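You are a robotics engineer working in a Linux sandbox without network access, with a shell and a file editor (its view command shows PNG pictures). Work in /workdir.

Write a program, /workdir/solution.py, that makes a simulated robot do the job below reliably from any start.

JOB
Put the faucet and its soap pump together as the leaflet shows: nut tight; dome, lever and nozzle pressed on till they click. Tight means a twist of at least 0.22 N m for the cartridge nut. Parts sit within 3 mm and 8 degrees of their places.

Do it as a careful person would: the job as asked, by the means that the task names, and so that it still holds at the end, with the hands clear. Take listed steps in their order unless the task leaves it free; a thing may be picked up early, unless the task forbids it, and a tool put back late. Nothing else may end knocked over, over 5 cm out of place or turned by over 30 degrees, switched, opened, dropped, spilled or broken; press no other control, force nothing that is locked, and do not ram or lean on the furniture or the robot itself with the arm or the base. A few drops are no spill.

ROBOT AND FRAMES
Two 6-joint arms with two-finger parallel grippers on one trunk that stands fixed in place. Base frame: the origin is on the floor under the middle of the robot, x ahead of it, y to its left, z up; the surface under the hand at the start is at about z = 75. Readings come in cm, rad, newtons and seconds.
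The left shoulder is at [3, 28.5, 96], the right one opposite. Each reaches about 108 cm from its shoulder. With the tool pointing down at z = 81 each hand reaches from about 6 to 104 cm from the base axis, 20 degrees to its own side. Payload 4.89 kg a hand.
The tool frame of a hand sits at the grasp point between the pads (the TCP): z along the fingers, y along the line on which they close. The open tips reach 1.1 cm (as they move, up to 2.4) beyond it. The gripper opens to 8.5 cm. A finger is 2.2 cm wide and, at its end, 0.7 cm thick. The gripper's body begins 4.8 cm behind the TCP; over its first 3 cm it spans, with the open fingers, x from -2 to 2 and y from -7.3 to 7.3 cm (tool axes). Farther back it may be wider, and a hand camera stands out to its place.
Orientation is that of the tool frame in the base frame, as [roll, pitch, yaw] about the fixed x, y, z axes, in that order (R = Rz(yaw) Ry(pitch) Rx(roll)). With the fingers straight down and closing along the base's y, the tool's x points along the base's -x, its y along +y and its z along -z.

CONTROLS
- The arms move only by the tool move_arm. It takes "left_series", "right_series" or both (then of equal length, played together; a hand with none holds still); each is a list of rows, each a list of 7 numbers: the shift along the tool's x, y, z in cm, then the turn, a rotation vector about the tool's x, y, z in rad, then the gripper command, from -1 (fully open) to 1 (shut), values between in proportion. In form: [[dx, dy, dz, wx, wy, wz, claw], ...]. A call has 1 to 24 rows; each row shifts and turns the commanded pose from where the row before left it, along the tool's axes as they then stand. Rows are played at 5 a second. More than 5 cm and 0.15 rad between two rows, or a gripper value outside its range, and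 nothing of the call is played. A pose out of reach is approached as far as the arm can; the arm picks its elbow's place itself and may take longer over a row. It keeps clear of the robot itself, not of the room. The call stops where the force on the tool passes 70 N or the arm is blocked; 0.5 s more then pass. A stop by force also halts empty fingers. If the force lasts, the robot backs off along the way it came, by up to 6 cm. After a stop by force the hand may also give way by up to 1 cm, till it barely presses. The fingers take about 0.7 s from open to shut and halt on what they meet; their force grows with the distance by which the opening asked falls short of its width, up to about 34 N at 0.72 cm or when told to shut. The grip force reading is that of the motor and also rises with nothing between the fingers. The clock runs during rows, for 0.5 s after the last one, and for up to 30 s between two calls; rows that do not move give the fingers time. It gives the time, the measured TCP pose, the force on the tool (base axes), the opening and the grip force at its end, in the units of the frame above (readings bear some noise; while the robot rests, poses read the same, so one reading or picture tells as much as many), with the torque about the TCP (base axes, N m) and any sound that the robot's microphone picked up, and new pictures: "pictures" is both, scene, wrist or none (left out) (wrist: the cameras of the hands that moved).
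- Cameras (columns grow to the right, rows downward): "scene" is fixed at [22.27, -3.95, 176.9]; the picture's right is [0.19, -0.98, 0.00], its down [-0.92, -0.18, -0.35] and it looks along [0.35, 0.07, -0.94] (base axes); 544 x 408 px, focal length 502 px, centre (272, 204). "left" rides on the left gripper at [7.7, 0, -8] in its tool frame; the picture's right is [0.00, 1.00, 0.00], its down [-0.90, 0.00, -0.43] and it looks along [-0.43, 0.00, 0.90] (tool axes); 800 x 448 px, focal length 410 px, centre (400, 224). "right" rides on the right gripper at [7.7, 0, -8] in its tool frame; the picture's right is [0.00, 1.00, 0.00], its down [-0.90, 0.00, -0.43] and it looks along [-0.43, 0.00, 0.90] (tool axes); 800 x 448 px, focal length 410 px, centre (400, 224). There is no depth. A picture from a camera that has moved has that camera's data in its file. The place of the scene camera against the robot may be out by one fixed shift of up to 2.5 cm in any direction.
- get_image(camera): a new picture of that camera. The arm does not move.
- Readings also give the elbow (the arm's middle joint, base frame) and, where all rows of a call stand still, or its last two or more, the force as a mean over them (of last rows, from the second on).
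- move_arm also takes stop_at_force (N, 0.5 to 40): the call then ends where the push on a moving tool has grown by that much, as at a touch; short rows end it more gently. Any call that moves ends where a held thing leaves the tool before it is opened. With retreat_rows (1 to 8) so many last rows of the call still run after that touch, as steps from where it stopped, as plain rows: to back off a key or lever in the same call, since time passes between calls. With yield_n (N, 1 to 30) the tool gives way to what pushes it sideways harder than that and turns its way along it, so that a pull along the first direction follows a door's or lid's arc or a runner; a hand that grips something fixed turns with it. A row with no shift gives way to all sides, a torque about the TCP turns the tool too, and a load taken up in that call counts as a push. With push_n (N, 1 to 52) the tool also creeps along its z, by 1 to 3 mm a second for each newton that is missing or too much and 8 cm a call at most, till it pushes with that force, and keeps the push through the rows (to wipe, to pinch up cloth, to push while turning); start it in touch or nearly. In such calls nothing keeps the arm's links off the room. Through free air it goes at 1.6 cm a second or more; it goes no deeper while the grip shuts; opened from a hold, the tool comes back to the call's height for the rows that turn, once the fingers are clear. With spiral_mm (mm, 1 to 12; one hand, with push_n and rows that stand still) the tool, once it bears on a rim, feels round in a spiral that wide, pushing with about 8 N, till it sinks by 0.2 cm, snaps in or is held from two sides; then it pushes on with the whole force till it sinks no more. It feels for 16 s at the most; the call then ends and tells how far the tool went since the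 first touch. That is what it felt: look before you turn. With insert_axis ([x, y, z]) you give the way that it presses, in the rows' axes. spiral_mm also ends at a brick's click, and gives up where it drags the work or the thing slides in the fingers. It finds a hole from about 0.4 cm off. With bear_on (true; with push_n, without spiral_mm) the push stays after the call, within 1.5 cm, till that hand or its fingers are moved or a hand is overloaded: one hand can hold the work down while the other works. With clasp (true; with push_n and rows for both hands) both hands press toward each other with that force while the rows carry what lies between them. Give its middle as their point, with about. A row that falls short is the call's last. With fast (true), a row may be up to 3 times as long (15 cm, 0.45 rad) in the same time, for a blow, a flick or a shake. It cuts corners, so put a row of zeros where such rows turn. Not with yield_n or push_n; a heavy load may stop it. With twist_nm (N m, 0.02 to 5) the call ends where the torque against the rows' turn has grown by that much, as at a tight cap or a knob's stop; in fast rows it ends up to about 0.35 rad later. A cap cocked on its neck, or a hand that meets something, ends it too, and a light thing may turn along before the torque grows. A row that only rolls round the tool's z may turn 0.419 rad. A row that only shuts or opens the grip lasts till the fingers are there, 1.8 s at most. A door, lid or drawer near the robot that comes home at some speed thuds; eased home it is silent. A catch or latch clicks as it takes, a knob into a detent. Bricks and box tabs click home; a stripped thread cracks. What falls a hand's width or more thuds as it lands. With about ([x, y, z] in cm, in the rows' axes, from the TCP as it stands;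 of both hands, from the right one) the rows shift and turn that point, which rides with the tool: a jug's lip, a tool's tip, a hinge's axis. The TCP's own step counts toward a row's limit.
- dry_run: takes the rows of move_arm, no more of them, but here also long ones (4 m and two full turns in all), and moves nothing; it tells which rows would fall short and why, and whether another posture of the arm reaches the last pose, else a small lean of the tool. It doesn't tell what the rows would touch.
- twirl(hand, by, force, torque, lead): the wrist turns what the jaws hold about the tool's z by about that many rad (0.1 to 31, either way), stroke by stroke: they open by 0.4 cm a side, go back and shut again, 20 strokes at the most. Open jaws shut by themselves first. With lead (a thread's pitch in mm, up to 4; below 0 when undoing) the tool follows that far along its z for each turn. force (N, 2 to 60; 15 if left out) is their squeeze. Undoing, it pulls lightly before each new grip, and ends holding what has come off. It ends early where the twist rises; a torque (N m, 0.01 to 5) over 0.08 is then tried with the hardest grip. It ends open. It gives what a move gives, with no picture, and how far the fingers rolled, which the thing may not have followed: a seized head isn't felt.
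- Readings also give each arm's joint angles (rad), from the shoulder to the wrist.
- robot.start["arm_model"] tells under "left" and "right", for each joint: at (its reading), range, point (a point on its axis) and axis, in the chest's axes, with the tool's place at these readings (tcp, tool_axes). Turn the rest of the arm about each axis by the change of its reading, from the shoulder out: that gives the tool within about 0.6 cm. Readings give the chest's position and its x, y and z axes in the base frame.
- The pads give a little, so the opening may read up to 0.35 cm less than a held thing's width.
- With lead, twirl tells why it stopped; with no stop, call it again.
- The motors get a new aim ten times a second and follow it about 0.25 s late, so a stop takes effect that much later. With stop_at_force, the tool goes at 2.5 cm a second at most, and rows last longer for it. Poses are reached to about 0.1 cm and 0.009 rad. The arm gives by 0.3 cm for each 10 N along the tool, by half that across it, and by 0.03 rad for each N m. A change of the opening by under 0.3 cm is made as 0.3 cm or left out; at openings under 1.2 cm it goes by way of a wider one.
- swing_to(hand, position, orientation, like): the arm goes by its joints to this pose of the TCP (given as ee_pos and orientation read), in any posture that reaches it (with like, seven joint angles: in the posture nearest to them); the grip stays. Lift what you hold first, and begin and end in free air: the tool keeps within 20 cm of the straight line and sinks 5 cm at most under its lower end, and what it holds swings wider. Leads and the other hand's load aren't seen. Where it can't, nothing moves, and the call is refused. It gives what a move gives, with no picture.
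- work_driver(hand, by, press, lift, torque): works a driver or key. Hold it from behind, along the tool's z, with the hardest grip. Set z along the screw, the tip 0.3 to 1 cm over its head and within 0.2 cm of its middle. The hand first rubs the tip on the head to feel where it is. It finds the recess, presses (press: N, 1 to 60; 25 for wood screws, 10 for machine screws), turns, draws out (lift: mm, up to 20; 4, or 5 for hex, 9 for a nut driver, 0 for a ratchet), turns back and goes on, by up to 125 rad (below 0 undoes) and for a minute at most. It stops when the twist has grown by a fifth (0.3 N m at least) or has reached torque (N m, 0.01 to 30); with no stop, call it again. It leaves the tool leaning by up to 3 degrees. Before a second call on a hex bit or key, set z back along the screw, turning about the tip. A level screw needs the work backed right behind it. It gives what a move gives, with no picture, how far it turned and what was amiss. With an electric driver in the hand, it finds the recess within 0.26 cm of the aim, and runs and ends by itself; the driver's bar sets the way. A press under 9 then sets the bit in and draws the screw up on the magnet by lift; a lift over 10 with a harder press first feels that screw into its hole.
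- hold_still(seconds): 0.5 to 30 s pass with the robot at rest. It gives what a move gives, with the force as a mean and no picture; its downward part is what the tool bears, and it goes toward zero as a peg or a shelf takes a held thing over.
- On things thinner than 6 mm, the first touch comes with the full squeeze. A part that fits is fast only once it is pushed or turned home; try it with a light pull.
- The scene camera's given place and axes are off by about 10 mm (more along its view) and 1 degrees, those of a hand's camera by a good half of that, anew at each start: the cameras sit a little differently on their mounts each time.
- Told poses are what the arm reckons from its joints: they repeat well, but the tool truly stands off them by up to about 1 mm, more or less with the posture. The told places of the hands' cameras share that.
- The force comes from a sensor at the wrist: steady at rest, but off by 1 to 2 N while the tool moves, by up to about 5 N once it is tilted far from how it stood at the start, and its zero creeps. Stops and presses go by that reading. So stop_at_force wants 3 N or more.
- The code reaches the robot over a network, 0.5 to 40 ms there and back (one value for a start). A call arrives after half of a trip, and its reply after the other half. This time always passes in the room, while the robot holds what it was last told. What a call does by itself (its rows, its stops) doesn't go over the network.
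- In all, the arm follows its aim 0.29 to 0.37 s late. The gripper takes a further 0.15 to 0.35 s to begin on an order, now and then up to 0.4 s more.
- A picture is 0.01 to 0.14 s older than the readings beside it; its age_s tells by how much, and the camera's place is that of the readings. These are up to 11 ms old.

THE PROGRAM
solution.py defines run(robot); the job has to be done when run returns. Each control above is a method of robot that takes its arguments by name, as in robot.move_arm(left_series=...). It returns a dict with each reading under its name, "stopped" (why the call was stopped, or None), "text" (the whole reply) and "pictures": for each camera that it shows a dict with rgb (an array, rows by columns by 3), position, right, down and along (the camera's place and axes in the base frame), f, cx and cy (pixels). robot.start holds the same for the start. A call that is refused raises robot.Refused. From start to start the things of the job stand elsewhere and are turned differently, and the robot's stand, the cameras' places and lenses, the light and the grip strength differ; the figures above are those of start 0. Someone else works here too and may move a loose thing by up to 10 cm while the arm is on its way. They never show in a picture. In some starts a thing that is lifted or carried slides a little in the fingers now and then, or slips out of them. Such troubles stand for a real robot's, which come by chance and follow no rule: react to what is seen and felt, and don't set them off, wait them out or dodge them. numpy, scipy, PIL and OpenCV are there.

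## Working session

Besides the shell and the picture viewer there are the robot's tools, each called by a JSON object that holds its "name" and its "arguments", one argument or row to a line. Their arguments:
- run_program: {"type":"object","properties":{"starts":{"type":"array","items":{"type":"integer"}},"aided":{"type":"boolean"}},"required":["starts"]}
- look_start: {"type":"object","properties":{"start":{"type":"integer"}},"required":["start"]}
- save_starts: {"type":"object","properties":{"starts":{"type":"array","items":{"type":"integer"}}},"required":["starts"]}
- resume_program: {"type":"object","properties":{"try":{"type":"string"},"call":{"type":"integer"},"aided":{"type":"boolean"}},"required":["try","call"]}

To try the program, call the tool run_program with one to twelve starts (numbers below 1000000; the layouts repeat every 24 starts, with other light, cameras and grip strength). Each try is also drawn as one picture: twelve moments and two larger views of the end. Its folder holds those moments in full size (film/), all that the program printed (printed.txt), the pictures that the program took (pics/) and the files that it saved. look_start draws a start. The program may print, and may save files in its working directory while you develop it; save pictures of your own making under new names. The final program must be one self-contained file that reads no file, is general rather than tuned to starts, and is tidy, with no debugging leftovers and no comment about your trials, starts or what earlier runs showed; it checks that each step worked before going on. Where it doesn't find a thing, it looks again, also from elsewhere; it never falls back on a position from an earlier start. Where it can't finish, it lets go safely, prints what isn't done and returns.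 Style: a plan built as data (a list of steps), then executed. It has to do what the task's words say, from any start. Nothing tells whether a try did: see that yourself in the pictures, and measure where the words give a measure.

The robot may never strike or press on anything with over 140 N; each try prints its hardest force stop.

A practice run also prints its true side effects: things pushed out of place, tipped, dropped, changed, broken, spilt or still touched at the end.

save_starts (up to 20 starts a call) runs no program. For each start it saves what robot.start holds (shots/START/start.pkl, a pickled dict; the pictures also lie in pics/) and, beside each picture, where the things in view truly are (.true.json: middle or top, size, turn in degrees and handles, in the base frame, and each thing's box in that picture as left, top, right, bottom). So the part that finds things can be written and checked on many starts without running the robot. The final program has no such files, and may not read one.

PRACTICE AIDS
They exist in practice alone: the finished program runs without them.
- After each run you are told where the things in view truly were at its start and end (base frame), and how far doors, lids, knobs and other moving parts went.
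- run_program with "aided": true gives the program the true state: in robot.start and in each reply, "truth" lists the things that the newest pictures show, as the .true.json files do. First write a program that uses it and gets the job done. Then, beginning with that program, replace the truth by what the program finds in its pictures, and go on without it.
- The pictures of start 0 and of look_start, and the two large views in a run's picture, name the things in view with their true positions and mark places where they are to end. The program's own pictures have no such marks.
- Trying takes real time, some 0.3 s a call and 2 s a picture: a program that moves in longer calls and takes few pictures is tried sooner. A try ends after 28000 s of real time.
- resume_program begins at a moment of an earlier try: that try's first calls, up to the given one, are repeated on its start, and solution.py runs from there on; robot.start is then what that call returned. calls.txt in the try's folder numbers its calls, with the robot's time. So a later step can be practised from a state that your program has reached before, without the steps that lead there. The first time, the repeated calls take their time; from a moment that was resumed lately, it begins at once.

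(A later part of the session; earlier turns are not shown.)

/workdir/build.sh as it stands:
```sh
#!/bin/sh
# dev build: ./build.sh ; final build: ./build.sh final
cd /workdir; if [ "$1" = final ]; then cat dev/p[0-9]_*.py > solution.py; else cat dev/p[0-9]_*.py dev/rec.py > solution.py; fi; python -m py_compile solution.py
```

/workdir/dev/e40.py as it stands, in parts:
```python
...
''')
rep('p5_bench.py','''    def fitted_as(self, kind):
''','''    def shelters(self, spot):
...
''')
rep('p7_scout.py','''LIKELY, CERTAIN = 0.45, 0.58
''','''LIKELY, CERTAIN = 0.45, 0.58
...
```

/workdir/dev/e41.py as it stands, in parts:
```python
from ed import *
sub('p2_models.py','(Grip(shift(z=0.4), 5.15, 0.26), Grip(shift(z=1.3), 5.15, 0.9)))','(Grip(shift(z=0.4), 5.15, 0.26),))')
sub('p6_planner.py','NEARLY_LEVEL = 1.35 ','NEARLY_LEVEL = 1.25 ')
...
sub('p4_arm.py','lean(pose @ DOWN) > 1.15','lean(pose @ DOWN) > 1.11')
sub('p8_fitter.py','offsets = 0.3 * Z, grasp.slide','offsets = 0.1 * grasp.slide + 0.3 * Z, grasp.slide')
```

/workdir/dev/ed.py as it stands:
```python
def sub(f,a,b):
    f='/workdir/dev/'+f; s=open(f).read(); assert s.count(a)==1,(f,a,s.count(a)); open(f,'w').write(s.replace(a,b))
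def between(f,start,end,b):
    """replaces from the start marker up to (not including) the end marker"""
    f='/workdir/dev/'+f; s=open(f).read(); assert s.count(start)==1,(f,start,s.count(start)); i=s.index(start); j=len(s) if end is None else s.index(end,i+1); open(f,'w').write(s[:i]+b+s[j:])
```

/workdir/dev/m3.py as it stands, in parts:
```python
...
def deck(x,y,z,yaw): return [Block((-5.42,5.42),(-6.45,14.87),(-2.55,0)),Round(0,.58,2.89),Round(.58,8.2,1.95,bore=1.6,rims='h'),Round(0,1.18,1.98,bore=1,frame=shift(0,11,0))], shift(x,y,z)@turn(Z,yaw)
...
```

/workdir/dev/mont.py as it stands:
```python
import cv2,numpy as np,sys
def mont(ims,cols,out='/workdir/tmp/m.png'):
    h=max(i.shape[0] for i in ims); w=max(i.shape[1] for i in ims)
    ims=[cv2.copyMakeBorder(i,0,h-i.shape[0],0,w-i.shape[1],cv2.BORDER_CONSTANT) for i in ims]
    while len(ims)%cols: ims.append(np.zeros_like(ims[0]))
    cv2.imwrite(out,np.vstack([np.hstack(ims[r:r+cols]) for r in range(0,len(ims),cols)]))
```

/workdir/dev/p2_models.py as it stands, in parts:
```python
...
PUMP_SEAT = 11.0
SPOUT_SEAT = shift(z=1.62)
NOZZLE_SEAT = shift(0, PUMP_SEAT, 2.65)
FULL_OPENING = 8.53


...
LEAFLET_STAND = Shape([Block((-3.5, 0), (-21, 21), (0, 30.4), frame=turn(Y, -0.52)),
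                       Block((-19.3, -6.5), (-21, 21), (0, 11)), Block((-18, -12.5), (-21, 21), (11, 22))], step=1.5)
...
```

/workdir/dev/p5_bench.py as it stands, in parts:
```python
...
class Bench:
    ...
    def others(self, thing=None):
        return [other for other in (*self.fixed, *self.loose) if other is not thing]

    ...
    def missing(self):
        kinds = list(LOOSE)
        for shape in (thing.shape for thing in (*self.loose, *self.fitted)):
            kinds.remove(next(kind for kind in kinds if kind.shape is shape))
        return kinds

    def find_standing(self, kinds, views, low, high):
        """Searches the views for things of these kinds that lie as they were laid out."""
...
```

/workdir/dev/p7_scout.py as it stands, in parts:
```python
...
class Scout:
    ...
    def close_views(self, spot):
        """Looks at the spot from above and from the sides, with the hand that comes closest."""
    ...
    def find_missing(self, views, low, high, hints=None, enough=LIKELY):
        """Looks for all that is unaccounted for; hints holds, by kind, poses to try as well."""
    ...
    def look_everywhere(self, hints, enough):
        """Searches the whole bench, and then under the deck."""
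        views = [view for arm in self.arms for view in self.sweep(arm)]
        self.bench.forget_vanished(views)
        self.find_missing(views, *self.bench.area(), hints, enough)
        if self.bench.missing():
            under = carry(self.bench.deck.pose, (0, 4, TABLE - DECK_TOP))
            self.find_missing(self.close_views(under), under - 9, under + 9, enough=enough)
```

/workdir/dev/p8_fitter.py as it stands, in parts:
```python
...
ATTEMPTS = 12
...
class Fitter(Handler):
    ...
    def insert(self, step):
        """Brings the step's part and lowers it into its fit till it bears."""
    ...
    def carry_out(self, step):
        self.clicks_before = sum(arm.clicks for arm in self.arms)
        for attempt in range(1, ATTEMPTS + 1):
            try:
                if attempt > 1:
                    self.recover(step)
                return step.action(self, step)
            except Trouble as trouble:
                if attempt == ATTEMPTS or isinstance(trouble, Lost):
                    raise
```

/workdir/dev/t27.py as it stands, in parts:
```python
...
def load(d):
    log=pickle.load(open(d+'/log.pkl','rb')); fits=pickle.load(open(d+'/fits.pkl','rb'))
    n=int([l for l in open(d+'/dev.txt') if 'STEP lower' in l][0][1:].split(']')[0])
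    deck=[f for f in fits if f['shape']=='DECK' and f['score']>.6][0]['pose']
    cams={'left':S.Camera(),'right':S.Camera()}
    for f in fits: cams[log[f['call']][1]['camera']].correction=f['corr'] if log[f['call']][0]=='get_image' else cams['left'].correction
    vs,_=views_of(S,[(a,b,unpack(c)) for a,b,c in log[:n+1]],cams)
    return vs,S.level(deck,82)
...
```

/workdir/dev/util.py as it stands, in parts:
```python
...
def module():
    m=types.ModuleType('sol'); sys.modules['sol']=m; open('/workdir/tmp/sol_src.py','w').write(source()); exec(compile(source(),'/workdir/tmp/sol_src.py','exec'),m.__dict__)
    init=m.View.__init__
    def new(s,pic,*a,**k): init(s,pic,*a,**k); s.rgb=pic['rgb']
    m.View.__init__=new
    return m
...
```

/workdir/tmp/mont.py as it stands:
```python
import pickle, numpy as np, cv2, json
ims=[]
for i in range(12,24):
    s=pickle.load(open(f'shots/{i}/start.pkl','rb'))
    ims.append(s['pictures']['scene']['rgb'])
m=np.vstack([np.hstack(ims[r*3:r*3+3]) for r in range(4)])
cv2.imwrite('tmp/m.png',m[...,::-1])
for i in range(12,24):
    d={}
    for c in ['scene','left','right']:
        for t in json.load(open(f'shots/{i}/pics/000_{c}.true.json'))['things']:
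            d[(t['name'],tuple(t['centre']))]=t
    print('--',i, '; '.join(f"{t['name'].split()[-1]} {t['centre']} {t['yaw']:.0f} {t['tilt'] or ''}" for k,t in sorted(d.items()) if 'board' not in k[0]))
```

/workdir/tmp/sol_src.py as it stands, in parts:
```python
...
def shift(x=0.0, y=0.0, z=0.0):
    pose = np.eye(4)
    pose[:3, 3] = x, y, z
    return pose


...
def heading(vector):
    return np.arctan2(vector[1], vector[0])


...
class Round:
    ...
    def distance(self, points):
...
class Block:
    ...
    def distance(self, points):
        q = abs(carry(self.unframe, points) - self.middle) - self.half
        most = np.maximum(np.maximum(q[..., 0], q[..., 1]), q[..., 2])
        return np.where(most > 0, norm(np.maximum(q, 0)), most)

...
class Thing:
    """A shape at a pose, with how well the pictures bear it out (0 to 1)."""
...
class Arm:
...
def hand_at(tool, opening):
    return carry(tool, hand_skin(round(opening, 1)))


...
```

```bash
cd /workdir && cat > /tmp/e44.py <<'EOF'
import sys; sys.path.insert(0,'/workdir/dev')
from ed import *
sub('p7_scout.py','''            self.find_missing(self.close_views(under), under - 9, under + 9, enough=enough)''',
'''            views = self.close_views(under)
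            self.bench.find_standing(self.bench.missing(), views, under - 9, under + 9)
            self.find_missing(views, under - 9, under + 9, enough=enough)''')
sub('p5_bench.py','''        return [other for other in (*self.fixed, *self.loose) if other is not thing]''',
'''        neighbour = Thing(LEAFLET_STAND, self.deck.pose @ NEXT_WORKPLACE)
        return [other for other in (*self.fixed, neighbour, *self.loose) if other is not thing]''')
sub('p2_models.py','''NOZZLE_SEAT = shift(0, PUMP_SEAT, 2.65)
''','''NOZZLE_SEAT = shift(0, PUMP_SEAT, 2.65)
NEXT_WORKPLACE = shift(-17.75, 74, -7)      # the foot of its leaflet, in the deck's frame
''')
sub('p8_fitter.py','''                if attempt == ATTEMPTS or isinstance(trouble, Lost):
                    raise
''','''                if attempt == ATTEMPTS or isinstance(trouble, Lost):
                    raise
                print(f"Trying again at '{step.title}': {trouble}.")
''')
EOF
python /tmp/e44.py && ./build.sh && cat dev/rec.py && cat dev/util.py | head -60 && ls runs | tail -20; ls shots | head -30
```

```text
# ---- development wrapper: records every call and every fit
import pickle as _pickle, time as _time, traceback as _tb
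_LOG=[]; _FITS=[]; _OUT=open('dev.txt','w')
def _say(*a):
    print(f'[{len(_LOG)-1}]',*a,file=_OUT); _OUT.flush()
np.set_printoptions(precision=2,suppress=True,linewidth=200)
class _Rec:
    def __init__(s,robot): s._r=robot; s.start=robot.start; s.Refused=robot.Refused; _LOG.append(('start',{},s._pack(robot.start)))
    def _pack(s,rep):
        rep=dict(rep); rep['pictures']={k:{**p,'rgb':cv2.imencode('.png',p['rgb'])[1]} for k,p in (rep.get('pictures') or {}).items()}; return rep
    def __getattr__(s,name):
        def call(**k):
            rep=getattr(s._r,name)(**k); _LOG.append((name,k,s._pack(rep)))
            h=k.get('hand') or ('left' if 'left_series' in k else 'right')
            opts={a:b for a,b in k.items() if 'series' not in a and a!='pictures'}
            extra=[l for l in rep['text'].split('\n') if not l.startswith(('left_','right_','chest','time_s','left joints','right joints','truth'))]
            rows=k.get(h+'_series',[])
            if name!='get_image' and (opts or extra or (len(rows)==1)):
                _say(name,h[0],len(rows),opts,'pos',rep[h+'_ee_pos'],'F',rep[h+'_force'],'w',rep[h+'_grip_width'],rep[h+'_finger_force'],' / '.join(extra).replace("the force on the tool changed by as much as was asked; the commanded pose now lies on the row's line, as far along as the tool got",'touch'))
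            return rep
        return call
_SHAPES={id(v):k for k,v in list(globals().items()) if isinstance(v,Shape)}
_vinit=View.__init__
def _vnew(s,pic,*a,**k): _vinit(s,pic,*a,**k); s.call=len(_LOG)-1
View.__init__=_vnew
_fit=fit
def fit(thing,views,slack,widths,screens=(),axes=None,camera=None):
    out=_fit(thing,views,slack,widths,screens,axes,camera)
    if len(views)==1 and _LOG and views[0].call==len(_LOG)-1 and _STATE.get('busy'):
        n=_SHAPES.get(id(thing.shape)); d=to_twist(inverse(thing.pose)@out.pose)
        _say('  fit',n,round(out.score,2),'moved',d[:3],np.degrees(d[3:]).round(1),'in deck',to_twist(inverse(_STATE['fitter'].bench.deck.pose)@out.pose)[:3])
        _FITS.append(dict(call=views[0].call,shape=n,pose=out.pose,score=out.score,corr=views[0].camera.correction,screens=[(_SHAPES.get(id(t.shape)),t.pose) for t in screens]))
    return out
_STATE={}
_choose=Planner.choose
def _c(s,things,kind,goals,*a,**k):
    t=_time.process_time(); g=_choose(s,things,kind,goals,*a,**k); _STATE['busy']=True
    if g: _say('CHOOSE',kind.name,g.arm.name,'cost',round(g.cost,1),'at',g.thing.pose[:3,3],'open',round(g.opening-g.grip.width,1),'grip',kind.grips.index(g.grip),'slant',np.degrees(lean(g.thing.pose@g.hold@DOWN)).round(),'goal',g.goal[:3,3].round(),np.degrees(lean(g.goal)).round(),'spin',np.degrees(heading(g.hold[:3,0])).round(),'slide',g.slide[:2],'cpu',round(_time.process_time()-t,1))
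    return g
Planner.choose=_c
_ex=Scout.examine
def _e(s,kind,spot,hints=()):
    busy=_STATE.get('busy'); _STATE['busy']=False; t=_time.process_time(); r=_ex(s,kind,spot,hints); _STATE['busy']=busy
    _say('EXAMINE',kind.name,'at',spot,'->',round(r.score,2),r.middle,'lean',np.degrees(lean(r.pose)).round(),'cpu',round(_time.process_time()-t)); 
    _FITS.append(dict(call=len(_LOG)-1,shape=_SHAPES.get(id(r.shape)),pose=r.pose,score=r.score,corr=[a for a in s.arms if a.name==_LOG[-1][1].get('camera')][0].camera.correction,screens=[]))
    return r
Scout.examine=_e
_co=Fitter.carry_out
def _cc(s,step): _say('STEP',step.title,round(_LOG[-1][2].get('time_s',0))); return _co(s,step)
Fitter.carry_out=_cc
_finit=Fitter.__init__
def _fi(s,*a): _finit(s,*a); _STATE['fitter']=s
Fitter.__init__=_fi
_tinit=Trouble.__init__
def _ti(s,*a): _tinit(s,*a); _say('TROUBLE',*a)
Trouble.__init__=_ti
_run=run
def run(robot):
    rec=_Rec(robot)
    try: _run(rec)
    except Exception: _say(_tb.format_exc()); print(_tb.format_exc().strip().split("\n")[-1][:150])
    finally:
        _pickle.dump(_LOG,open('log.pkl','wb')); _pickle.dump(_FITS,open('fits.pkl','wb'))
import sys,glob,pickle,json,time,types; sys.path.insert(0,'/workdir/dev')
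from mont import mont
import numpy as np,cv2
np.set_printoptions(precision=2,suppress=True,linewidth=200)
def source(): return ''.join(open(f).read() for f in sorted(glob.glob('/workdir/dev/p[0-9]_*.py')))
def module():
    m=types.ModuleType('sol'); sys.modules['sol']=m; open('/workdir/tmp/sol_src.py','w').write(source()); exec(compile(source(),'/workdir/tmp/sol_src.py','exec'),m.__dict__)
    init=m.View.__init__
    def new(s,pic,*a,**k): init(s,pic,*a,**k); s.rgb=pic['rgb']
    m.View.__init__=new
    return m
def unpack(rep):
    rep=dict(rep); rep['pictures']={k:{**p,'rgb':cv2.imdecode(p['rgb'],1)} for k,p in rep['pictures'].items()}; return rep
def loadlog(run): return [(n,k,unpack(r)) for n,k,r in pickle.load(open(glob.glob(f'/workdir/runs/{run}*/log.pkl')[0],'rb'))]
def toolpose(S,rep,h):
    P=S.shift(*rep[h+'_ee_pos']); P[:3,:3]=S.Rotation.from_euler('xyz',rep[h+'_orientation']).as_matrix(); return P
def views_of(S,log,cams=None):
    cams=cams or {'left':S.Camera(),'right':S.Camera()}; out=[]; last=log[0][2]
    for i,(n,k,r) in enumerate(log[1:],1):
        if 'left_ee_pos' in r: last=r
        for h,p in r['pictures'].items():
            if h!='scene':
                v=S.View(p,cams[h],toolpose(S,last,h),last[h+'_grip_width']); v.hand=h; v.call=i; v.truth=r.get('truth'); out.append(v)
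    return out,cams
def overlay(S,v,things,crop=None,size=390,screens=()):
    im=np.ascontiguousarray(v.rgb[...,::-1]); M=np.array([[1.,0,0],[0,1,0]])
    if crop is not None:
        t=things[0]; c=v.project(t.middle); w=crop*v.focal/S.norm(t.middle-v.eye); s=size/(2*w)
        M=np.array([[-s,0,s*(c[0]+w)],[0,-s,s*(c[1]+w)]]); im=cv2.warpAffine(im,M,(size,size),flags=cv2.INTER_CUBIC)
    else: im=im.copy()
    for k,t in enumerate(things):
        P,_=v.outline(t,screens)
        for q in v.project(S.carry(t.pose,P))@M[:,:2].T+M[:,2]: cv2.circle(im,(int(round(q[0])),int(round(q[1]))),0 if crop is None else 1,[(255,0,255),(0,0,255),(255,255,0)][k%3],-1)
    return im
def truth_things(S,truth):
    """Things from a truth list (spout pose approximate)."""
    out={}
    shapes={'bearing ring':'RING','swivel spout':'SPOUT','faucet cartridge':'CARTRIDGE','soap pump':'PUMP','cartridge nut':'NUT','dome cover':'DOME','faucet lever':'LEVER','pump nozzle':'NOZZLE','spout rest':'SPOUT_REST','pump block':'PUMP_BLOCK'}
    mids={'SPOUT':(7.35,0,4.2),'LEVER':(3.05,0,1.95),'NOZZLE':(2.25,0,1.2),'CARTRIDGE':(0.17,0,3.24)}
    for t in truth:
        if t['name'] in shapes:
            n=shapes[t['name']]; sh=getattr(S,n); m=mids.get(n,(0,0,t['size'][2]/2))
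            P=S.shift(*t['centre'])@S.turn(S.Z,np.radians(t['yaw']-90))@S.turn(S.Y,np.radians(t.get('tilt',0)))@S.shift(*-np.array(m,float))
            out[n+('2' if n in out else '')]=S.Thing(sh,P); out[list(out)[-1]].tilt=t.get('tilt',0)
    return out
def load009(S,st):
    log=[(n,k,unpack(r)) for n,k,r in pickle.load(open(f'/workdir/runs/009_start{st}/log.pkl','rb'))]
    cal=pickle.load(open(f'/workdir/tmp/cal009_{st}.pkl','rb'))
    vs,cams=views_of(S,log)
    for h in cams: cams[h].correction=cal['cam'][h]
    truth=[]
    for l in [log[0][2]['truth']]+[v.truth or [] for v in vs]:
        for t in l:
            if not any(u['name']==t['name'] and np.linalg.norm(np.subtract(u['centre'],t['centre']))<1 for u in truth): truth.append(t)
    return vs,S.Thing(S.DECK,cal['deck']['right']),truth
def fitdims(S,make,par,cases,widths=(5,3,2,1.5,1,1),fixed=(),prior=.5):
    """make(**par)->solids ; cases: list of (pose, views, screens)"""
    par=dict(par); keys=[k for k in par if k not in fixed]
    def pts(par,eye):
        sol=make(**par); runs=[r for so in sol for r in so.edges(eye,.3)]
036_start1036
037_start1037
037_start1038
037_start1039
037_start1040
037_start1041
037_start1042
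038_start0
039_start1015
041_start1015
042_start1
042_start13
042_start14
042_start18
042_start5
042_start6
043_start11
043_start18
043_start21
043_start5
0
1
10
100
101
1015
102
103
104
105
106
107
108
109
11
12
13
14
15
16
17
18
19
2
20
21
22
23
3
30
```

```bash
cd /workdir && sed -n 1,110p dev/p4_arm.py; python - <<'EOF'
import json,glob
t=json.load(open(sorted(glob.glob('/workdir/shots/11/pics/*scene*.true.json'))[0]))
t=t if isinstance(t,list) else t.get('things',t)
for x in t: print({k:v for k,v in x.items() if k in('name','centre','size','yaw','top')})
EOF
```

```text
# ---------------------------------------------------------------------------------------- arms

DOWN = turn(Y, np.pi)
CAMERA_MOUNT = shift(7.7, 0, -8) @ turn(Y, -0.445)


class Trouble(Exception):
    """A step did not go as planned."""


class Lost(Trouble):
    """A part is nowhere to be seen, so that trying again is of no use."""


def camera_above(target, distance, azimuth=0.0, slant=0.0):
    """The tool pose whose camera looks at the target, slanting toward the azimuth."""
    return (shift(*target) @ turn(Z, azimuth) @ turn(Y, -slant) @ shift(z=distance) @ DOWN @ inverse(CAMERA_MOUNT))


def swing_and_spin(pose):
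    """A tool's attitude as a spin about the vertical followed by a swing away from it."""
    swing = turn_onto(-Z, pose[:3, 2])
    return rotvec(swing), heading(-(inverse(swing) @ pose)[:3, 0])


def pose_gap(a, b):
    """How far two poses are apart, a turn counting as it would move a point 10 cm out."""
    return norm(to_twist(inverse(a) @ b) * [1, 1, 1, 10, 10, 10])


def claw_for(opening):
    return float(np.clip(1 - 2 * opening / FULL_OPENING, -1, 1))


class Arm:
    def __init__(self, robot, name):
        self.robot, self.name = robot, name
        self.side = 1 if name == "left" else -1
        self.camera = Camera()
        self.claw = -1.0
        self.load = None        # the held thing, in the tool frame
        self.load_width = self.load_sag = 0.0
        self.clicks = 0
        self.note(robot.start)
        model = robot.start["arm_model"][name]
        chest = np.array(robot.start["chest position"])
        base, shoulder, _, elbow, wrist1, wrist2, wrist3 = np.array(model["point"]) + chest
        across = np.array(model["axis"][1])
        self.base = base
        self.offsets = [(point - base) @ across for point in (shoulder, elbow, wrist2)]
        self.upper = norm(np.cross(elbow - shoulder, across))
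        self.fore, self.wrist = norm(wrist1 - elbow), abs((wrist3 - wrist2) @ model["axis"][5])
        self.tool_length = abs((model["tcp"] + chest - wrist2) @ model["axis"][6])
        self.home = camera_above((50, self.side * 42, TABLE), 46, self.side * np.pi / 2)
        self.links_at_home = self.links(self.home)

    def note(self, reply):
        self.reply = reply
        self.pose = shift(*reply[f"{self.name}_ee_pos"])
        self.pose[:3, :3] = Rotation.from_euler("xyz", reply[f"{self.name}_orientation"]).as_matrix()
        self.opening, self.force = reply[f"{self.name}_grip_width"], norm(reply[f"{self.name}_force"])
        self.joints = reply[f"{self.name}_joint angles"]
        self.clicks += "snap" in str(reply.get("heard"))

    def order(self, control, **arguments):
        try:
            self.note(control(**arguments))
        except self.robot.Refused as refusal:
            raise Trouble(f"the {self.name} arm refused a move: {refusal}") from refusal

    @property
    def turned_over(self):
        return self.joints[5] < 0

    def turns_over_for(self, pose):
        """Whether the fingers point so far ahead that the wrist has to be turned over to clear the bench."""
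        return lean(pose @ DOWN) > 1.11 and (pose[:3, 3] - self.base)[:2] @ pose[:2, 2] > 0

    def wrist_joints(self, pose):
        """The arm's plane (ahead and across), the axis of its middle wrist joint, and its three wrist points."""
        wrist3 = pose[:3, 3] - self.tool_length * pose[:3, 2]
        bearing = heading(wrist3 - self.base) - np.arcsin(self.offsets[2] / max(norm((wrist3 - self.base)[:2]), 20))
        ahead, across = turn(Z, bearing)[:3, :2].T
        outward = np.cross(pose[:3, 2], -across if self.turns_over_for(pose) else across)
        outward /= norm(outward) + 1e-9
        wrist2 = wrist3 - self.wrist * outward
        return ahead, across, outward, wrist2 + (self.offsets[1] - self.offsets[2]) * across, wrist2, wrist3

    def reined(self, pose):
        """The pose drawn level toward the shoulder as far as it is out of reach."""
        for _ in range(3):
            ahead, _, _, wrist1, _, _ = self.wrist_joints(pose)
            limit = np.sqrt(max((self.upper + self.fore - 1.7) ** 2 - (wrist1[2] - self.base[2]) ** 2, 0))
            excess = (wrist1 - self.base) @ ahead - limit
            if excess <= 0:
                break
            pose = shift(*-excess * ahead) @ pose
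        return pose

    def roll(self, pose):
        """The angle of the arm's last joint."""
        outward = self.wrist_joints(pose)[2]
        return np.arctan2(np.cross(-outward, pose[:3, 0]) @ pose[:3, 2], -outward @ pose[:3, 0])

    def reaches(self, pose):
        """Whether the pose lies well within what the joints allow."""
        ahead, across, _, wrist1, _, _ = self.wrist_joints(pose)
        x, z = (wrist1 - self.base) @ ahead, wrist1[2] - self.base[2]
{'name': 'bearing ring', 'centre': [44.2, 4.3, 75.4], 'size': [5.0, 5.0, 0.8], 'yaw': -88.0}
{'name': 'bearing ring', 'centre': [49.3, -18.0, 75.4], 'size': [5.0, 5.0, 0.8], 'yaw': 45.0}
{'name': 'swivel spout', 'centre': [52.0, 21.1, 78.6], 'size': [5.0, 19.7, 8.4], 'yaw': 91.0}
{'name': 'faucet cartridge', 'centre': [36.8, -16.2, 78.2], 'size': [3.0, 3.3, 6.5], 'yaw': -58.0}
{'name': 'soap pump', 'centre': [68.3, 34.4, 77.9], 'size': [2.6, 2.5, 5.8], 'yaw': 40.0}
{'name': 'cartridge nut', 'centre': [64.0, -17.1, 75.9], 'size': [4.7, 4.7, 1.8], 'yaw': 115.0}
{'name': 'dome cover', 'centre': [59.6, -26.9, 76.3], 'size': [5.5, 5.5, 2.7], 'yaw': -148.0}
{'name': 'faucet lever', 'centre': [46.6, -4.8, 76.9], 'size': [3.8, 9.9, 3.9], 'yaw': 104.0}
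{'name': 'pump nozzle', 'centre': [41.8, 29.1, 76.2], 'size': [2.5, 7.0, 2.4], 'yaw': -168.0}
{'name': 'pump block', 'centre': [62.0, 30.5, 76.0], 'size': [5.0, 5.0, 2.0], 'yaw': -90.0}
{'name': 'spout rest', 'centre': [47.2, 18.7, 77.5], 'size': [8.0, 22.0, 4.9], 'yaw': -95.0}
{'name': 'faucet leaflet', 'centre': [83.3, 1.7, 88.3], 'size': [42.0, 19.3, 26.5], 'yaw': -92.0}
```

```bash
cd /workdir && cat > dev/t37.py <<'EOF'
from util import *
S=module()
seen={}
for f in sorted(glob.glob('/workdir/runs/03[3-7]_start*/fits.pkl')):
    st=int(f.split('start')[1].split('/')[0]); 
    if st%24 in seen: continue
    decks=[x for x in pickle.load(open(f,'rb')) if x['shape']=='DECK']
    if decks: seen[st%24]=(st,decks[0]['pose'])
for L in range(24):
    if L not in seen: print(L,'-'); continue
    st,deck=seen[L]
    start=pickle.load(open(f'/workdir/shots/{L}/start.pkl','rb'))
    robot=types.SimpleNamespace(start=start)
    arms=[S.Arm(robot,n) for n in('right','left')]
    k=S.Thing(S.LEAFLET_STAND,deck@S.NEXT_WORKPLACE)
    out=[]
    for a in arms:
        p,r=a.links_at_home
        out+= [round((k.distance(p)-r).min(),1), round(k.distance(S.hand_at(a.home,8.5)).min(),1)]
    print(L,st,'deck',deck[:3,3],round(np.degrees(S.heading(deck[:3,0]))),'keepout',k.middle,out)
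EOF
cd dev && python t37.py
```

```text
0 1032 deck [66.53 -1.53 81.98] -180 keepout [ 94.11 -75.45  87.36] [np.float64(51.4), np.float64(42.8), np.float64(106.6), np.float64(107.4)]
1 1033 deck [56.49  3.44 81.98] 180 keepout [ 83.81 -70.59  87.32] [np.float64(42.6), np.float64(33.5), np.float64(96.6), np.float64(99.1)]
2 1034 deck [73.48  6.44 82.02] 0 keepout [45.97 80.4  87.35] [np.float64(86.9), np.float64(101.7), np.float64(23.7), np.float64(15.9)]
3 1035 deck [ 66.53 -16.51  82.02] -180 keepout [ 94.29 -90.36  87.41] [np.float64(53.5), np.float64(47.4), np.float64(118.3), np.float64(120.7)]
4 1036 deck [56.53 -1.53 82.  ] 180 keepout [ 83.67 -75.63  87.34] [np.float64(42.6), np.float64(34.0), np.float64(100.5), np.float64(103.7)]
5 1037 deck [61.44  8.54 82.  ] 180 keepout [ 88.61 -65.54  87.38] [np.float64(46.7), np.float64(37.6), np.float64(95.7), np.float64(96.4)]
6 1038 deck [71.61  3.4  81.98] 180 keepout [ 98.99 -70.6   87.34] [np.float64(55.6), np.float64(46.6), np.float64(106.1), np.float64(104.8)]
7 1039 deck [71.5   3.52 82.  ] -180 keepout [ 99.05 -70.43  87.35] [np.float64(55.7), np.float64(46.6), np.float64(106.1), np.float64(104.7)]
8 80 deck [ 66.53 -11.43  82.01] -180 keepout [ 94.04 -85.38  87.35] [np.float64(52.5), np.float64(45.3), np.float64(114.2), np.float64(116.2)]
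9 1041 deck [73.51 -3.41 82.02] 0 keepout [46.19 70.62 87.33] [np.float64(77.6), np.float64(92.2), np.float64(22.9), np.float64(9.4)]
10 1042 deck [66.47 -6.5  82.01] -180 keepout [ 93.94 -80.47  87.37] [np.float64(51.6), np.float64(43.7), np.float64(110.3), np.float64(111.8)]
11 83 deck [56.58  3.51 81.99] -180 keepout [ 84.   -70.48  87.34] [np.float64(42.8), np.float64(33.6), np.float64(96.6), np.float64(99.0)]
12 84 deck [56.39  3.54 82.  ] 180 keepout [ 83.69 -70.5   87.32] [np.float64(42.6), np.float64(33.4), np.float64(96.4), np.float64(99.0)]
13 85 deck [71.52  3.46 81.99] -180 keepout [ 99.14 -70.45  87.4 ] [np.float64(55.7), np.float64(46.7), np.float64(106.1), np.float64(104.7)]
14 86 deck [66.53  8.44 82.01] -180 keepout [ 94.08 -65.49  87.38] [np.float64(51.4), np.float64(42.2), np.float64(99.2), np.float64(98.4)]
15 87 deck [66.54  3.54 81.98] -180 keepout [ 94.17 -70.37  87.39] [np.float64(51.4), np.float64(42.4), np.float64(102.8), np.float64(102.8)]
16 -
17 -
18 -
19 -
20 -
21 -
22 -
23 1031 deck [56.54 -6.66 81.99] 180 keepout [ 83.87 -80.68  87.35] [np.float64(43.1), np.float64(35.4), np.float64(104.7), np.float64(108.3)]
```

```bash
cd /workdir && sed -i "s#runs/03\[3-7\]_start#runs/0[23][0-9]_start#; s/for f in sorted(glob.glob(\(.*\))):/for f in sorted(glob.glob(\1))[::-1]:/" dev/t37.py && cd dev && python t37.py | sed 's/np.float64//g' | tail -8; cd /workdir; python - <<'EOF'
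import re,glob
for f in sorted(glob.glob('/workdir/runs/043_start11/*')): print(f)
EOF
```

```text
16 64 deck [66.55 -6.52 82.01] -180 keepout [ 94.24 -80.4   87.41] [(51.8), (43.9), (110.4), (111.8)]
17 65 deck [61.56 -1.54 81.97] -180 keepout [ 89.27 -75.41  87.37] [(47.2), (38.6), (103.5), (105.4)]
18 66 deck [66.54 -1.5  81.99] -180 keepout [ 94.14 -75.42  87.37] [(51.4), (42.8), (106.5), (107.4)]
19 67 deck [66.51  3.56 82.  ] -180 keepout [ 94.25 -70.31  87.35] [(51.5), (42.4), (102.8), (102.8)]
20 68 deck [66.42  3.49 81.98] 180 keepout [ 93.77 -70.53  87.3 ] [(51.2), (42.1), (102.7), (102.8)]
21 69 deck [66.47 -6.51 81.97] -180 keepout [ 94.12 -80.41  87.3 ] [(51.8), (43.8), (110.3), (111.8)]
22 70 deck [56.52 -6.48 81.99] 180 keepout [ 83.91 -80.48  87.34] [(43.1), (35.4), (104.5), (108.2)]
23 1031 deck [56.54 -6.66 81.99] 180 keepout [ 83.87 -80.68  87.35] [(43.1), (35.4), (104.7), (108.3)]
/workdir/runs/043_start11/calls.txt
/workdir/runs/043_start11/dev.txt
/workdir/runs/043_start11/film
/workdir/runs/043_start11/film.png
/workdir/runs/043_start11/fits.pkl
/workdir/runs/043_start11/log.pkl
/workdir/runs/043_start11/pics
/workdir/runs/043_start11/printed.txt
/workdir/runs/043_start11/solution.py
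```

```bash
cd /workdir && ./build.sh && cat dev/x_hide.py >> solution.py && python -m py_compile solution.py
```

```text
(no output)
```

{"name": "run_program", "arguments": {
  "starts": [5,11,21],
  "aided": true
}}

```text
start 5: the program ran to its end; ended at 573 s after 203 calls; force stops 0; side effects: none; picture: runs/044_start5/film.png
truly, at the start (base frame, cm): bearing ring middle [50.7, -3.9, 75.4], turned -140.0 degrees; bearing ring middle [42.3, 11.9, 75.4], turned 104.0 degrees; swivel spout middle [73.1, 10.9, 77.9], turned -174.0 degrees; faucet cartridge middle [52.2, 5.4, 78.2], turned 1.0 degrees; soap pump middle [48.0, 37.4, 77.9], turned -179.0 degrees; cartridge nut middle [86.9, -32.2, 75.9], turned 74.0 degrees; dome cover middle [52.0, -19.3, 76.3], turned 168.0 degrees; faucet lever middle [65.2, -19.3, 76.9], turned -86.0 degrees; pump nozzle middle [49.0, 16.1, 76.2], turned 169.0 degrees; kick board clip middle [63.8, -35.5, 75.7], turned -90.0 degrees; kick board clip middle [50.8, -35.5, 75.7], turned -90.0 degrees; oak kick board middle [58.0, -44.9, 80.4], turned -180.0 degrees; spout rest middle [61.0, 25.5, 77.5], turned -90.0 degrees; board rest middle [58.0, -44.2, 76.3], turned 180.0 degrees; pump block middle [67.0, 35.5, 76.0], turned -90.0 degrees; faucet leaflet middle [89.2, 7.8, 88.3], turned -88.0 degrees
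truly, at the end (base frame, cm): bearing ring middle [72.3, -11.5, 75.4], turned -141.0 degrees; bearing ring middle [42.3, 11.9, 75.4], turned 104.0 degrees; swivel spout middle [73.1, 10.9, 77.9], turned -174.0 degrees; faucet cartridge middle [78.3, -23.6, 78.2], turned -31.0 degrees; soap pump middle [48.0, 37.4, 77.9], turned -179.0 degrees; cartridge nut middle [86.9, -32.2, 75.9], turned 74.0 degrees; dome cover middle [52.0, -19.3, 76.3], turned 168.0 degrees; faucet lever middle [65.2, -19.3, 76.9], turned -86.0 degrees; pump nozzle middle [59.6, 2.8, 76.2], turned 108.0 degrees; faucet leaflet middle [89.2, 7.8, 88.3], turned -88.0 degrees; spout rest middle [61.0, 25.5, 77.5], turned -90.0 degrees; oak kick board middle [58.0, -44.9, 80.4], turned -180.0 degrees; pump block middle [67.0, 35.5, 76.0], turned -90.0 degrees; board rest middle [58.0, -44.2, 76.3], turned 180.0 degrees; kick board clip middle [50.8, -35.5, 75.7], turned -90.0 degrees; kick board clip middle [63.8, -35.5, 75.7], turned -90.0 degrees
Trying again at 'survey and hide': the nozzle is not where it was.
IndexError: list index out of range

start 11: the program ran to its end; ended at 1738 s after 637 calls; force stops 0; side effects: none; picture: runs/044_start11/film.png
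truly, at the start (base frame, cm): bearing ring middle [44.2, 4.3, 75.4], turned -88.0 degrees; bearing ring middle [49.3, -18.0, 75.4], turned 45.0 degrees; swivel spout middle [52.0, 21.1, 78.6], turned 91.0 degrees; faucet cartridge middle [36.8, -16.2, 78.2], turned -58.0 degrees; soap pump middle [68.3, 34.4, 77.9], turned 40.0 degrees; cartridge nut middle [64.0, -17.1, 75.9], turned 115.0 degrees; dome cover middle [59.6, -26.9, 76.3], turned -148.0 degrees; faucet lever middle [46.6, -4.8, 76.9], turned 104.0 degrees; pump nozzle middle [41.8, 29.1, 76.2], turned -168.0 degrees; pump block middle [62.0, 30.5, 76.0], turned -90.0 degrees; spout rest middle [47.2, 18.7, 77.5], turned -95.0 degrees; faucet leaflet middle [83.3, 1.7, 88.3], turned -92.0 degrees
truly, at the end (base frame, cm): bearing ring middle [56.5, 3.5, 88.7], turned 59.0 degrees; bearing ring middle [56.5, 3.5, 83.2], turned 45.0 degrees; swivel spout middle [49.1, 3.6, 87.6], turned -91.0 degrees; soap pump middle [56.5, -7.5, 83.1], turned 16.0 degrees; dome cover middle [56.5, 3.5, 90.4], turned -119.0 degrees; faucet lever middle [53.4, 3.5, 94.0], turned -90.0 degrees; pump nozzle middle [54.2, -7.5, 85.8], turned -90.0 degrees; oak kick board middle [53.0, -49.9, 80.4], turned -180.0 degrees; board rest middle [53.0, -49.2, 76.3], turned 180.0 degrees; kick board clip middle [45.8, -40.5, 75.7], turned -90.0 degrees; kick board clip middle [58.8, -40.5, 75.7], turned -90.0 degrees; pump block middle [62.0, 30.5, 76.0], turned -90.0 degrees; cabinet floor panel middle [53.0, -70.5, 76.9], turned -90.0 degrees; spout rest middle [47.2, 18.7, 77.5], turned -95.0 degrees
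Trying again at 'survey and hide': the part slipped out of the fingers.
Trying again at 'survey and hide': the lever is no longer between the fingers.
hidden nozzle at 3 6 short 0.0
Trying again at 'spout over the body': the spout or something near it lies differently than it seemed.
Trying again at 'nozzle pressed on': the part slipped out of the fingers.
The faucet and its soap pump are assembled.

start 21: the program ran to its end; ended at 1329 s after 473 calls; force stops 0; side effects: none; picture: runs/044_start21/film.png
truly, at the start (base frame, cm): bearing ring middle [54.6, -19.2, 75.4], turned -40.0 degrees; bearing ring middle [58.3, -40.7, 75.4], turned -121.0 degrees; swivel spout middle [68.3, 7.1, 78.3], turned -118.0 degrees; faucet cartridge middle [55.8, -7.6, 78.2], turned 99.0 degrees; soap pump middle [62.7, 23.3, 77.9], turned 111.0 degrees; cartridge nut middle [65.4, -30.1, 75.9], turned 41.0 degrees; dome cover middle [75.1, -28.2, 76.3], turned -59.0 degrees; faucet lever middle [92.6, -38.0, 76.9], turned -155.0 degrees; pump nozzle middle [48.5, -0.5, 76.2], turned -6.0 degrees; kick board clip middle [68.8, -50.5, 75.7], turned -90.0 degrees; oak kick board middle [63.0, -59.9, 80.4], turned -180.0 degrees; kick board clip middle [55.8, -50.5, 75.7], turned -90.0 degrees; board rest middle [63.0, -59.2, 76.3], turned 180.0 degrees; spout rest middle [67.3, 10.0, 77.5], turned -89.0 degrees; pump block middle [72.0, 20.5, 76.0], turned -90.0 degrees
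truly, at the end (base frame, cm): bearing ring middle [66.5, -6.5, 88.7], turned -42.0 degrees; bearing ring middle [66.5, -6.5, 83.2], turned -120.0 degrees; swivel spout middle [59.1, -6.4, 87.6], turned -91.0 degrees; soap pump middle [66.5, -17.4, 83.1], turned 101.0 degrees; dome cover middle [66.5, -6.5, 90.4], turned -29.0 degrees; faucet lever middle [63.4, -6.5, 94.0], turned -90.0 degrees; pump nozzle middle [64.2, -17.5, 85.8], turned -89.0 degrees; oak kick board middle [63.0, -59.9, 80.4], turned -180.0 degrees; kick board clip middle [55.8, -50.5, 75.7], turned -90.0 degrees; board rest middle [63.0, -59.2, 76.3], turned 180.0 degrees; kick board clip middle [68.8, -50.5, 75.7], turned -90.0 degrees
hidden lever at 3 6.5 short 3.6
Trying again at 'lower bearing ring over the body': the bearing ring is no longer between the fingers.
The faucet and its soap pump are assembled.
```

```bash
cd /workdir && tail -22 runs/044_start5/dev.txt | cut -c1-200; grep -n "TROUBLE\|HIDDEN\|STEP" runs/044_start11/dev.txt | cut -c1-150; grep -n "TROUBLE\|HIDDEN" runs/044_start21/dev.txt | cut -c1-150
```

```text
[139]   fit DECK 0.26 moved [0.   0.2  0.05] [ 0.1  0.3 -0.4] in deck [-29.47   5.12   0.05]
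[187] EXAMINE nozzle at [59.01  3.65 82.83] -> 0.28 [61.3   0.15 83.98] lean 145.0 cpu 9
[194] EXAMINE nozzle at [ 51.12 -20.21  79.64] -> 0.29 [ 50.95 -19.83  76.95] lean 40.0 cpu 9
[203] EXAMINE nozzle at [73.37  9.4  75.84] -> 0.19 [72.01 14.76 76.41] lean 114.0 cpu 7
[203] Traceback (most recent call last):
  File "solution.py", line 2148, in run
    try: _run(rec)
         ~~~~^^^^^
  File "solution.py", line 2076, in run
    fitter.carry_out(step)
    ~~~~~~~~~~~~~~~~^^^^^^
  File "solution.py", line 2137, in _cc
    def _cc(s,step): _say('STEP',step.title,round(_LOG[-1][2].get('time_s',0))); return _co(s,step)
                                                                                        ~~~^^^^^^^^
  File "solution.py", line 2031, in carry_out
    return step.action(self, step)
           ~~~~~~~~~~~^^^^^^^^^^^^
  File "solution.py", line 2161, in _hide
    thing=b.of_kind(kind)[0]; was=Thing(thing.shape,thing.pose,thing.score)
          ~~~~~~~~~~~~~~~^^^
IndexError: list index out of range

1:[0] STEP survey and hide 0
11:[55] TROUBLE the part slipped out of the fingers
32:[124] TROUBLE the lever is no longer between the fingers
75:[243] HIDDEN nozzle 3 6 0.0
76:[243] STEP lower bearing ring over the body 605
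93:[261] STEP make room for the spout 0
95:[261] STEP spout over the body 0
102:[266] TROUBLE the spout or something near it lies differently than it seemed
208:[309] STEP upper bearing ring over the body 0
274:[327] STEP cartridge into the body, key in the slot 0
369:[346] STEP cartridge nut screwed tight 0
448:[378] STEP dome pressed on 0
464:[399] STEP lever pressed on 0
480:[418] STEP soap pump into its flange 0
545:[437] STEP nozzle pressed on 0
812:[543] TROUBLE the part slipped out of the fingers
1080:[605] STEP nozzle facing front 0
1088:[628] STEP spout facing front 0
211:[125] HIDDEN lever 3 6.5 3.561981608994897
220:[131] TROUBLE the bearing ring is no longer between the fingers
```

```bash
cd /workdir && grep -v "  fit " runs/044_start5/dev.txt | cut -c1-190 | head -50
```

```text
[0] STEP survey and hide 0
[44] CHOOSE cartridge right cost 5.3 at [52.12  5.68 74.94] open 1.4 grip 0 slant 0.0 goal [ 78. -23.  75.] 0.0 spin -75.0 slide [0. 0.] cpu 12.6
[48] move_arm r 13 {'stop_at_force': 5.0} pos [52.14, 5.67, 82.68] F [-0.4, 0.2, 0.2] w 3.56 0.0 
[49] move_arm r 5 {'stop_at_force': 5.0} pos [52.16, 5.59, 81.22] F [-0.5, 0.1, 0.2] w 3.56 0.1 
[51] move_arm r 1 {} pos [52.16, 5.59, 81.24] F [-0.4, 0.1, 0.4] w 2.2 26.5 
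[57] move_arm r 9 {'stop_at_force': 3.5} pos [78.53, -23.4, 81.25] F [0.0, 0.2, 0.6] w 2.2 26.8 stopped in row 9 (right hand): touch
[58] move_arm r 1 {} pos [78.53, -23.4, 81.25] F [0.1, 0.2, 0.2] w 3.08 0.0 
[65] EXAMINE cartridge at [ 78.37 -23.57  78.22] -> 0.67 [ 78.35 -23.52  78.21] lean 0.0 cpu 11
[65] CHOOSE bearing ring right cost 4.7 at [50.67 -3.8  74.94] open 1.4 grip 0 slant 0.0 goal [ 72. -12.  75.] 0.0 spin -165.0 slide [0. 0.] cpu 1.0
[66] move_arm r 1 {} pos [79.67, -28.2, 94.34] F [0.8, 0.1, -0.1] w 6.56 0.0 
[70] move_arm r 13 {'stop_at_force': 5.0} pos [50.68, -3.87, 78.65] F [0.2, 0.0, -0.3] w 6.56 0.1 
[71] move_arm r 5 {'stop_at_force': 5.0} pos [50.64, -3.87, 77.27] F [-0.3, -0.3, -0.2] w 6.56 0.1 
[73] move_arm r 1 {} pos [50.64, -3.87, 77.27] F [-0.1, 0.0, 0.1] w 5.12 27.0 
[79] move_arm r 9 {'stop_at_force': 3.5} pos [72.32, -11.5, 77.27] F [0.1, -0.4, 0.6] w 5.12 26.9 stopped in row 9 (right hand): touch
[80] move_arm r 1 {} pos [72.32, -11.51, 77.26] F [-0.3, -0.6, -0.1] w 6.0 0.0 
[87] EXAMINE bearing ring at [ 72.32 -11.58  75.35] -> 0.81 [ 72.31 -11.51  75.43] lean 0.0 cpu 0
[87] CHOOSE nozzle left cost 2.4 at [48.52 13.96 75.02] open 1.4 grip 0 slant 0.0 goal [48.  1. 75.] 0.0 spin 135.0 slide [0. 0.] cpu 0.3
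[93] move_arm l 13 {'stop_at_force': 5.0} pos [48.52, 13.97, 79.29] F [0.0, 0.7, 0.9] w 4.0 0.1 
[94] move_arm l 5 {'stop_at_force': 5.0} pos [48.51, 13.95, 77.82] F [0.4, 0.3, 1.0] w 4.0 0.1 
[96] move_arm l 1 {} pos [48.49, 13.95, 77.81] F [0.5, -0.1, 0.3] w 2.4 26.9 
[101] move_arm l 9 {'stop_at_force': 3.5} pos [47.49, 1.37, 77.79] F [-0.5, 0.6, 1.1] w 2.4 26.8 stopped in row 9 (left hand): touch
[102] move_arm l 1 {} pos [47.49, 1.37, 77.79] F [-0.3, 0.5, 0.3] w 3.32 0.0 
[109] EXAMINE nozzle at [49.45  2.53 76.21] -> 0.56 [49.63  2.32 76.16] lean 0.0 cpu 11
[109] CHOOSE nozzle left cost 5.2 at [47.56  1.4  74.94] open 1.4 grip 0 slant 45.0 goal [56.  1. 75.] 0.0 spin 150.0 slide [0. 0.] cpu 3.5
[111] TROUBLE the nozzle is not where it was
[122] EXAMINE nozzle at [56.46 11.45 82.88] -> 0.26 [58.34  7.79 82.94] lean 3.0 cpu 8
[129] EXAMINE nozzle at [58.78  5.84 83.21] -> 0.25 [60.94  1.42 83.53] lean 162.0 cpu 8
[136] EXAMINE nozzle at [60.72 -1.66 85.52] -> 0.27 [59.98  2.89 82.8 ] lean 3.0 cpu 8
[187] EXAMINE nozzle at [59.01  3.65 82.83] -> 0.28 [61.3   0.15 83.98] lean 145.0 cpu 9
[194] EXAMINE nozzle at [ 51.12 -20.21  79.64] -> 0.29 [ 50.95 -19.83  76.95] lean 40.0 cpu 9
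[203] EXAMINE nozzle at [73.37  9.4  75.84] -> 0.19 [72.01 14.76 76.41] lean 114.0 cpu 7
[203] Traceback (most recent call last):
  File "solution.py", line 2148, in run
    try: _run(rec)
         ~~~~^^^^^
  File "solution.py", line 2076, in run
    fitter.carry_out(step)
    ~~~~~~~~~~~~~~~~^^^^^^
  File "solution.py", line 2137, in _cc
    def _cc(s,step): _say('STEP',step.title,round(_LOG[-1][2].get('time_s',0))); return _co(s,step)
                                                                                        ~~~^^^^^^^^
  File "solution.py", line 2031, in carry_out
    return step.action(self, step)
           ~~~~~~~~~~~^^^^^^^^^^^^
  File "solution.py", line 2161, in _hide
    thing=b.of_kind(kind)[0]; was=Thing(thing.shape,thing.pose,thing.score)
          ~~~~~~~~~~~~~~~^^^
IndexError: list index out of range
```

```bash
cd /workdir && cat dev/x_resume.py; tail -4 runs/044_start5/calls.txt | cut -c1-200; grep -v "  fit " runs/044_start11/dev.txt | sed -n '/STEP nozzle pressed/,$p' | grep -v "move_arm" | cut -c1-200
```

```text
_MODEL={'left': {'at': [-0.2597, 0.00384, 0.0, 1.73067, 1.73486, 1.57149, -0.25988], 'range': [[-2.96706, 2.96706], [-1.65806, 1.95477], [0.0, 0.0], [0.03491, 2.86234], [-1.15192, 4.76475], [-2.96706, 2.96706], [-3.05433, 3.05433]], 'point': [[6.0, 42.0, 0.0], [9.54, 28.66, 0.0], [9.54, 28.66, 0.0], [6.34, 41.37, 42.5], [43.72, 51.3, 36.11], [46.98, 39.03, 36.11], [56.64, 41.6, 26.11]], 'axis': [[0.0, 0.0, -1.0], [-0.2568, 0.9665, 0.0], [0.0, 0.0, 0.0], [-0.2568, 0.9665, 0.0], [0.2568, -0.9665, 0.0], [0.9665, 0.2568, 0.0002], [-0.0001, -0.0007, 1.0]], 'slides': [False, False, False, False, False, False, False], 'tcp': [56.65, 41.61, 11.91], 'tool_axes': [[-1.0, 0.0001, -0.0001], [0.0001, 1.0, 0.0007], [0.0001, 0.0007, -1.0]]},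 'right': {'at': [0.2796, 0.1213, 0.0, 1.58057, 1.70205, 1.57115, 0.28013], 'range': [[-2.96706, 2.96706], [-1.65806, 1.95477], [0.0, 0.0], [0.03491, 2.86234], [-1.15192, 4.76475], [-2.96706, 2.96706], [-3.05433, 3.05433]], 'point': [[6.0, -42.0, 0.0], [2.19, -28.74, 0.0], [2.19, -28.74, 0.0], [10.75, -39.91, 42.19], [48.11, -29.18, 37.06], [44.6, -16.98, 37.06], [54.22, -14.22, 27.06]], 'axis': [[0.0, 0.0, 1.0], [-0.276, 0.9612, 0.0], [0.0, 0.0, 0.0], [-0.276, 0.9612, 0.0], [0.276, -0.9612, 0.0], [-0.9612, -0.276, -0.0001], [0.0002, -0.0003, -1.0]], 'slides': [False, False, False, False, False, False, False], 'tcp': [54.22, -14.22, 12.86], 'tool_axes': [[-1.0, 0.0005, -0.0002], [0.0005, 1.0, -0.0003], [0.0002, -0.0003, -1.0]]}}
_CHEST=[0.0, -0.01, 95.98]
_run2=run
def run(robot):
    robot.start.setdefault('arm_model',_MODEL); robot.start.setdefault('chest position',_CHEST)
    _run2(robot)
200 568.5 s move_arm
201 568.5 s get_image
202 572.9 s move_arm
203 573.0 s get_image
[437] STEP nozzle pressed on 0
[476] EXAMINE nozzle at [74.69 11.3  76.08] -> 0.27 [75.13 16.66 76.5 ] lean 93.0 cpu 9
[483] EXAMINE nozzle at [74.47 19.61 76.26] -> 0.31 [75.21 18.86 76.44] lean 86.0 cpu 8
[490] EXAMINE nozzle at [54.66  1.52 82.86] -> 0.3 [59.28  3.9  83.57] lean 177.0 cpu 10
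[505] CHOOSE nozzle right cost 34.9 at [51.46 -3.63 74.97] open 1.4 grip 0 slant 30.0 goal [56. -7. 85.] 0.0 spin 150.0 slide [-7.36 -4.25] cpu 2.0
[505] CHOOSE nozzle right cost 13.1 at [51.46 -3.63 74.97] open 1.4 grip 0 slant 45.0 goal [44. -4. 75.] 0.0 spin 150.0 slide [-7.36 -4.25] cpu 7.6
[532] EXAMINE nozzle at [45.53 -2.43 76.28] -> 0.5 [44.91 -1.79 76.14] lean 0.0 cpu 15
[532] CHOOSE nozzle left cost 5.9 at [43.46 -3.53 74.93] open 1.4 grip 0 slant 15.0 goal [56. -7. 85.] 0.0 spin -15.0 slide [0. 0.] cpu 1.5
[543] TROUBLE the part slipped out of the fingers
[558] EXAMINE nozzle at [45.19 -2.42 76.17] -> 0.47 [45.2  -2.37 76.15] lean 0.0 cpu 16
[565] EXAMINE nozzle at [54.86 -7.85 85.72] -> 0.27 [54.34 -6.95 85.85] lean 0.0 cpu 19
[574] EXAMINE nozzle at [54.1  -2.09 83.21] -> 0.3 [54.34  1.38 83.25] lean 1.0 cpu 12
[574] CHOOSE nozzle left cost 5.9 at [43.41 -3.77 74.94] open 1.4 grip 0 slant 0.0 goal [56. -7. 85.] 0.0 spin -135.0 slide [0. 0.] cpu 1.1
[605] STEP nozzle facing front 0
[611] CHOOSE nozzle right cost 3.2 at [56.54 -7.51 84.61] open 1.4 grip 0 slant 0.0 goal [56. -7. 85.] 0.0 spin 15.0 slide [0. 0.] cpu 0.4
[628] STEP spout facing front 0
```

```bash
cd /workdir && ./build.sh && python - <<'EOF'
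import pickle
st=pickle.load(open('/workdir/shots/5/start.pkl','rb'))
src=open('/workdir/dev/x_resume.py').read().split('\n')
src=[f"_MODEL={st['arm_model']!r}" if l.startswith('_MODEL') else f"_CHEST={list(st['chest position'])!r}" if l.startswith('_CHEST') else l for l in src]
open('/workdir/solution.py','a').write('\n'.join(src))
EOF
python -m py_compile solution.py && tail -c 300 solution.py
```

```text
lse, False], 'tcp': [58.87, -14.26, 10.15], 'tool_axes': [[-1.0, -0.0001, 0.0007], [-0.0001, 1.0, 0.0001], [-0.0007, 0.0001, -1.0]]}}
_CHEST=[-0.01, 0.01, 96.0]
_run2=run
def run(robot):
    robot.start.setdefault('arm_model',_MODEL); robot.start.setdefault('chest position',_CHEST)
    _run2(robot)
```

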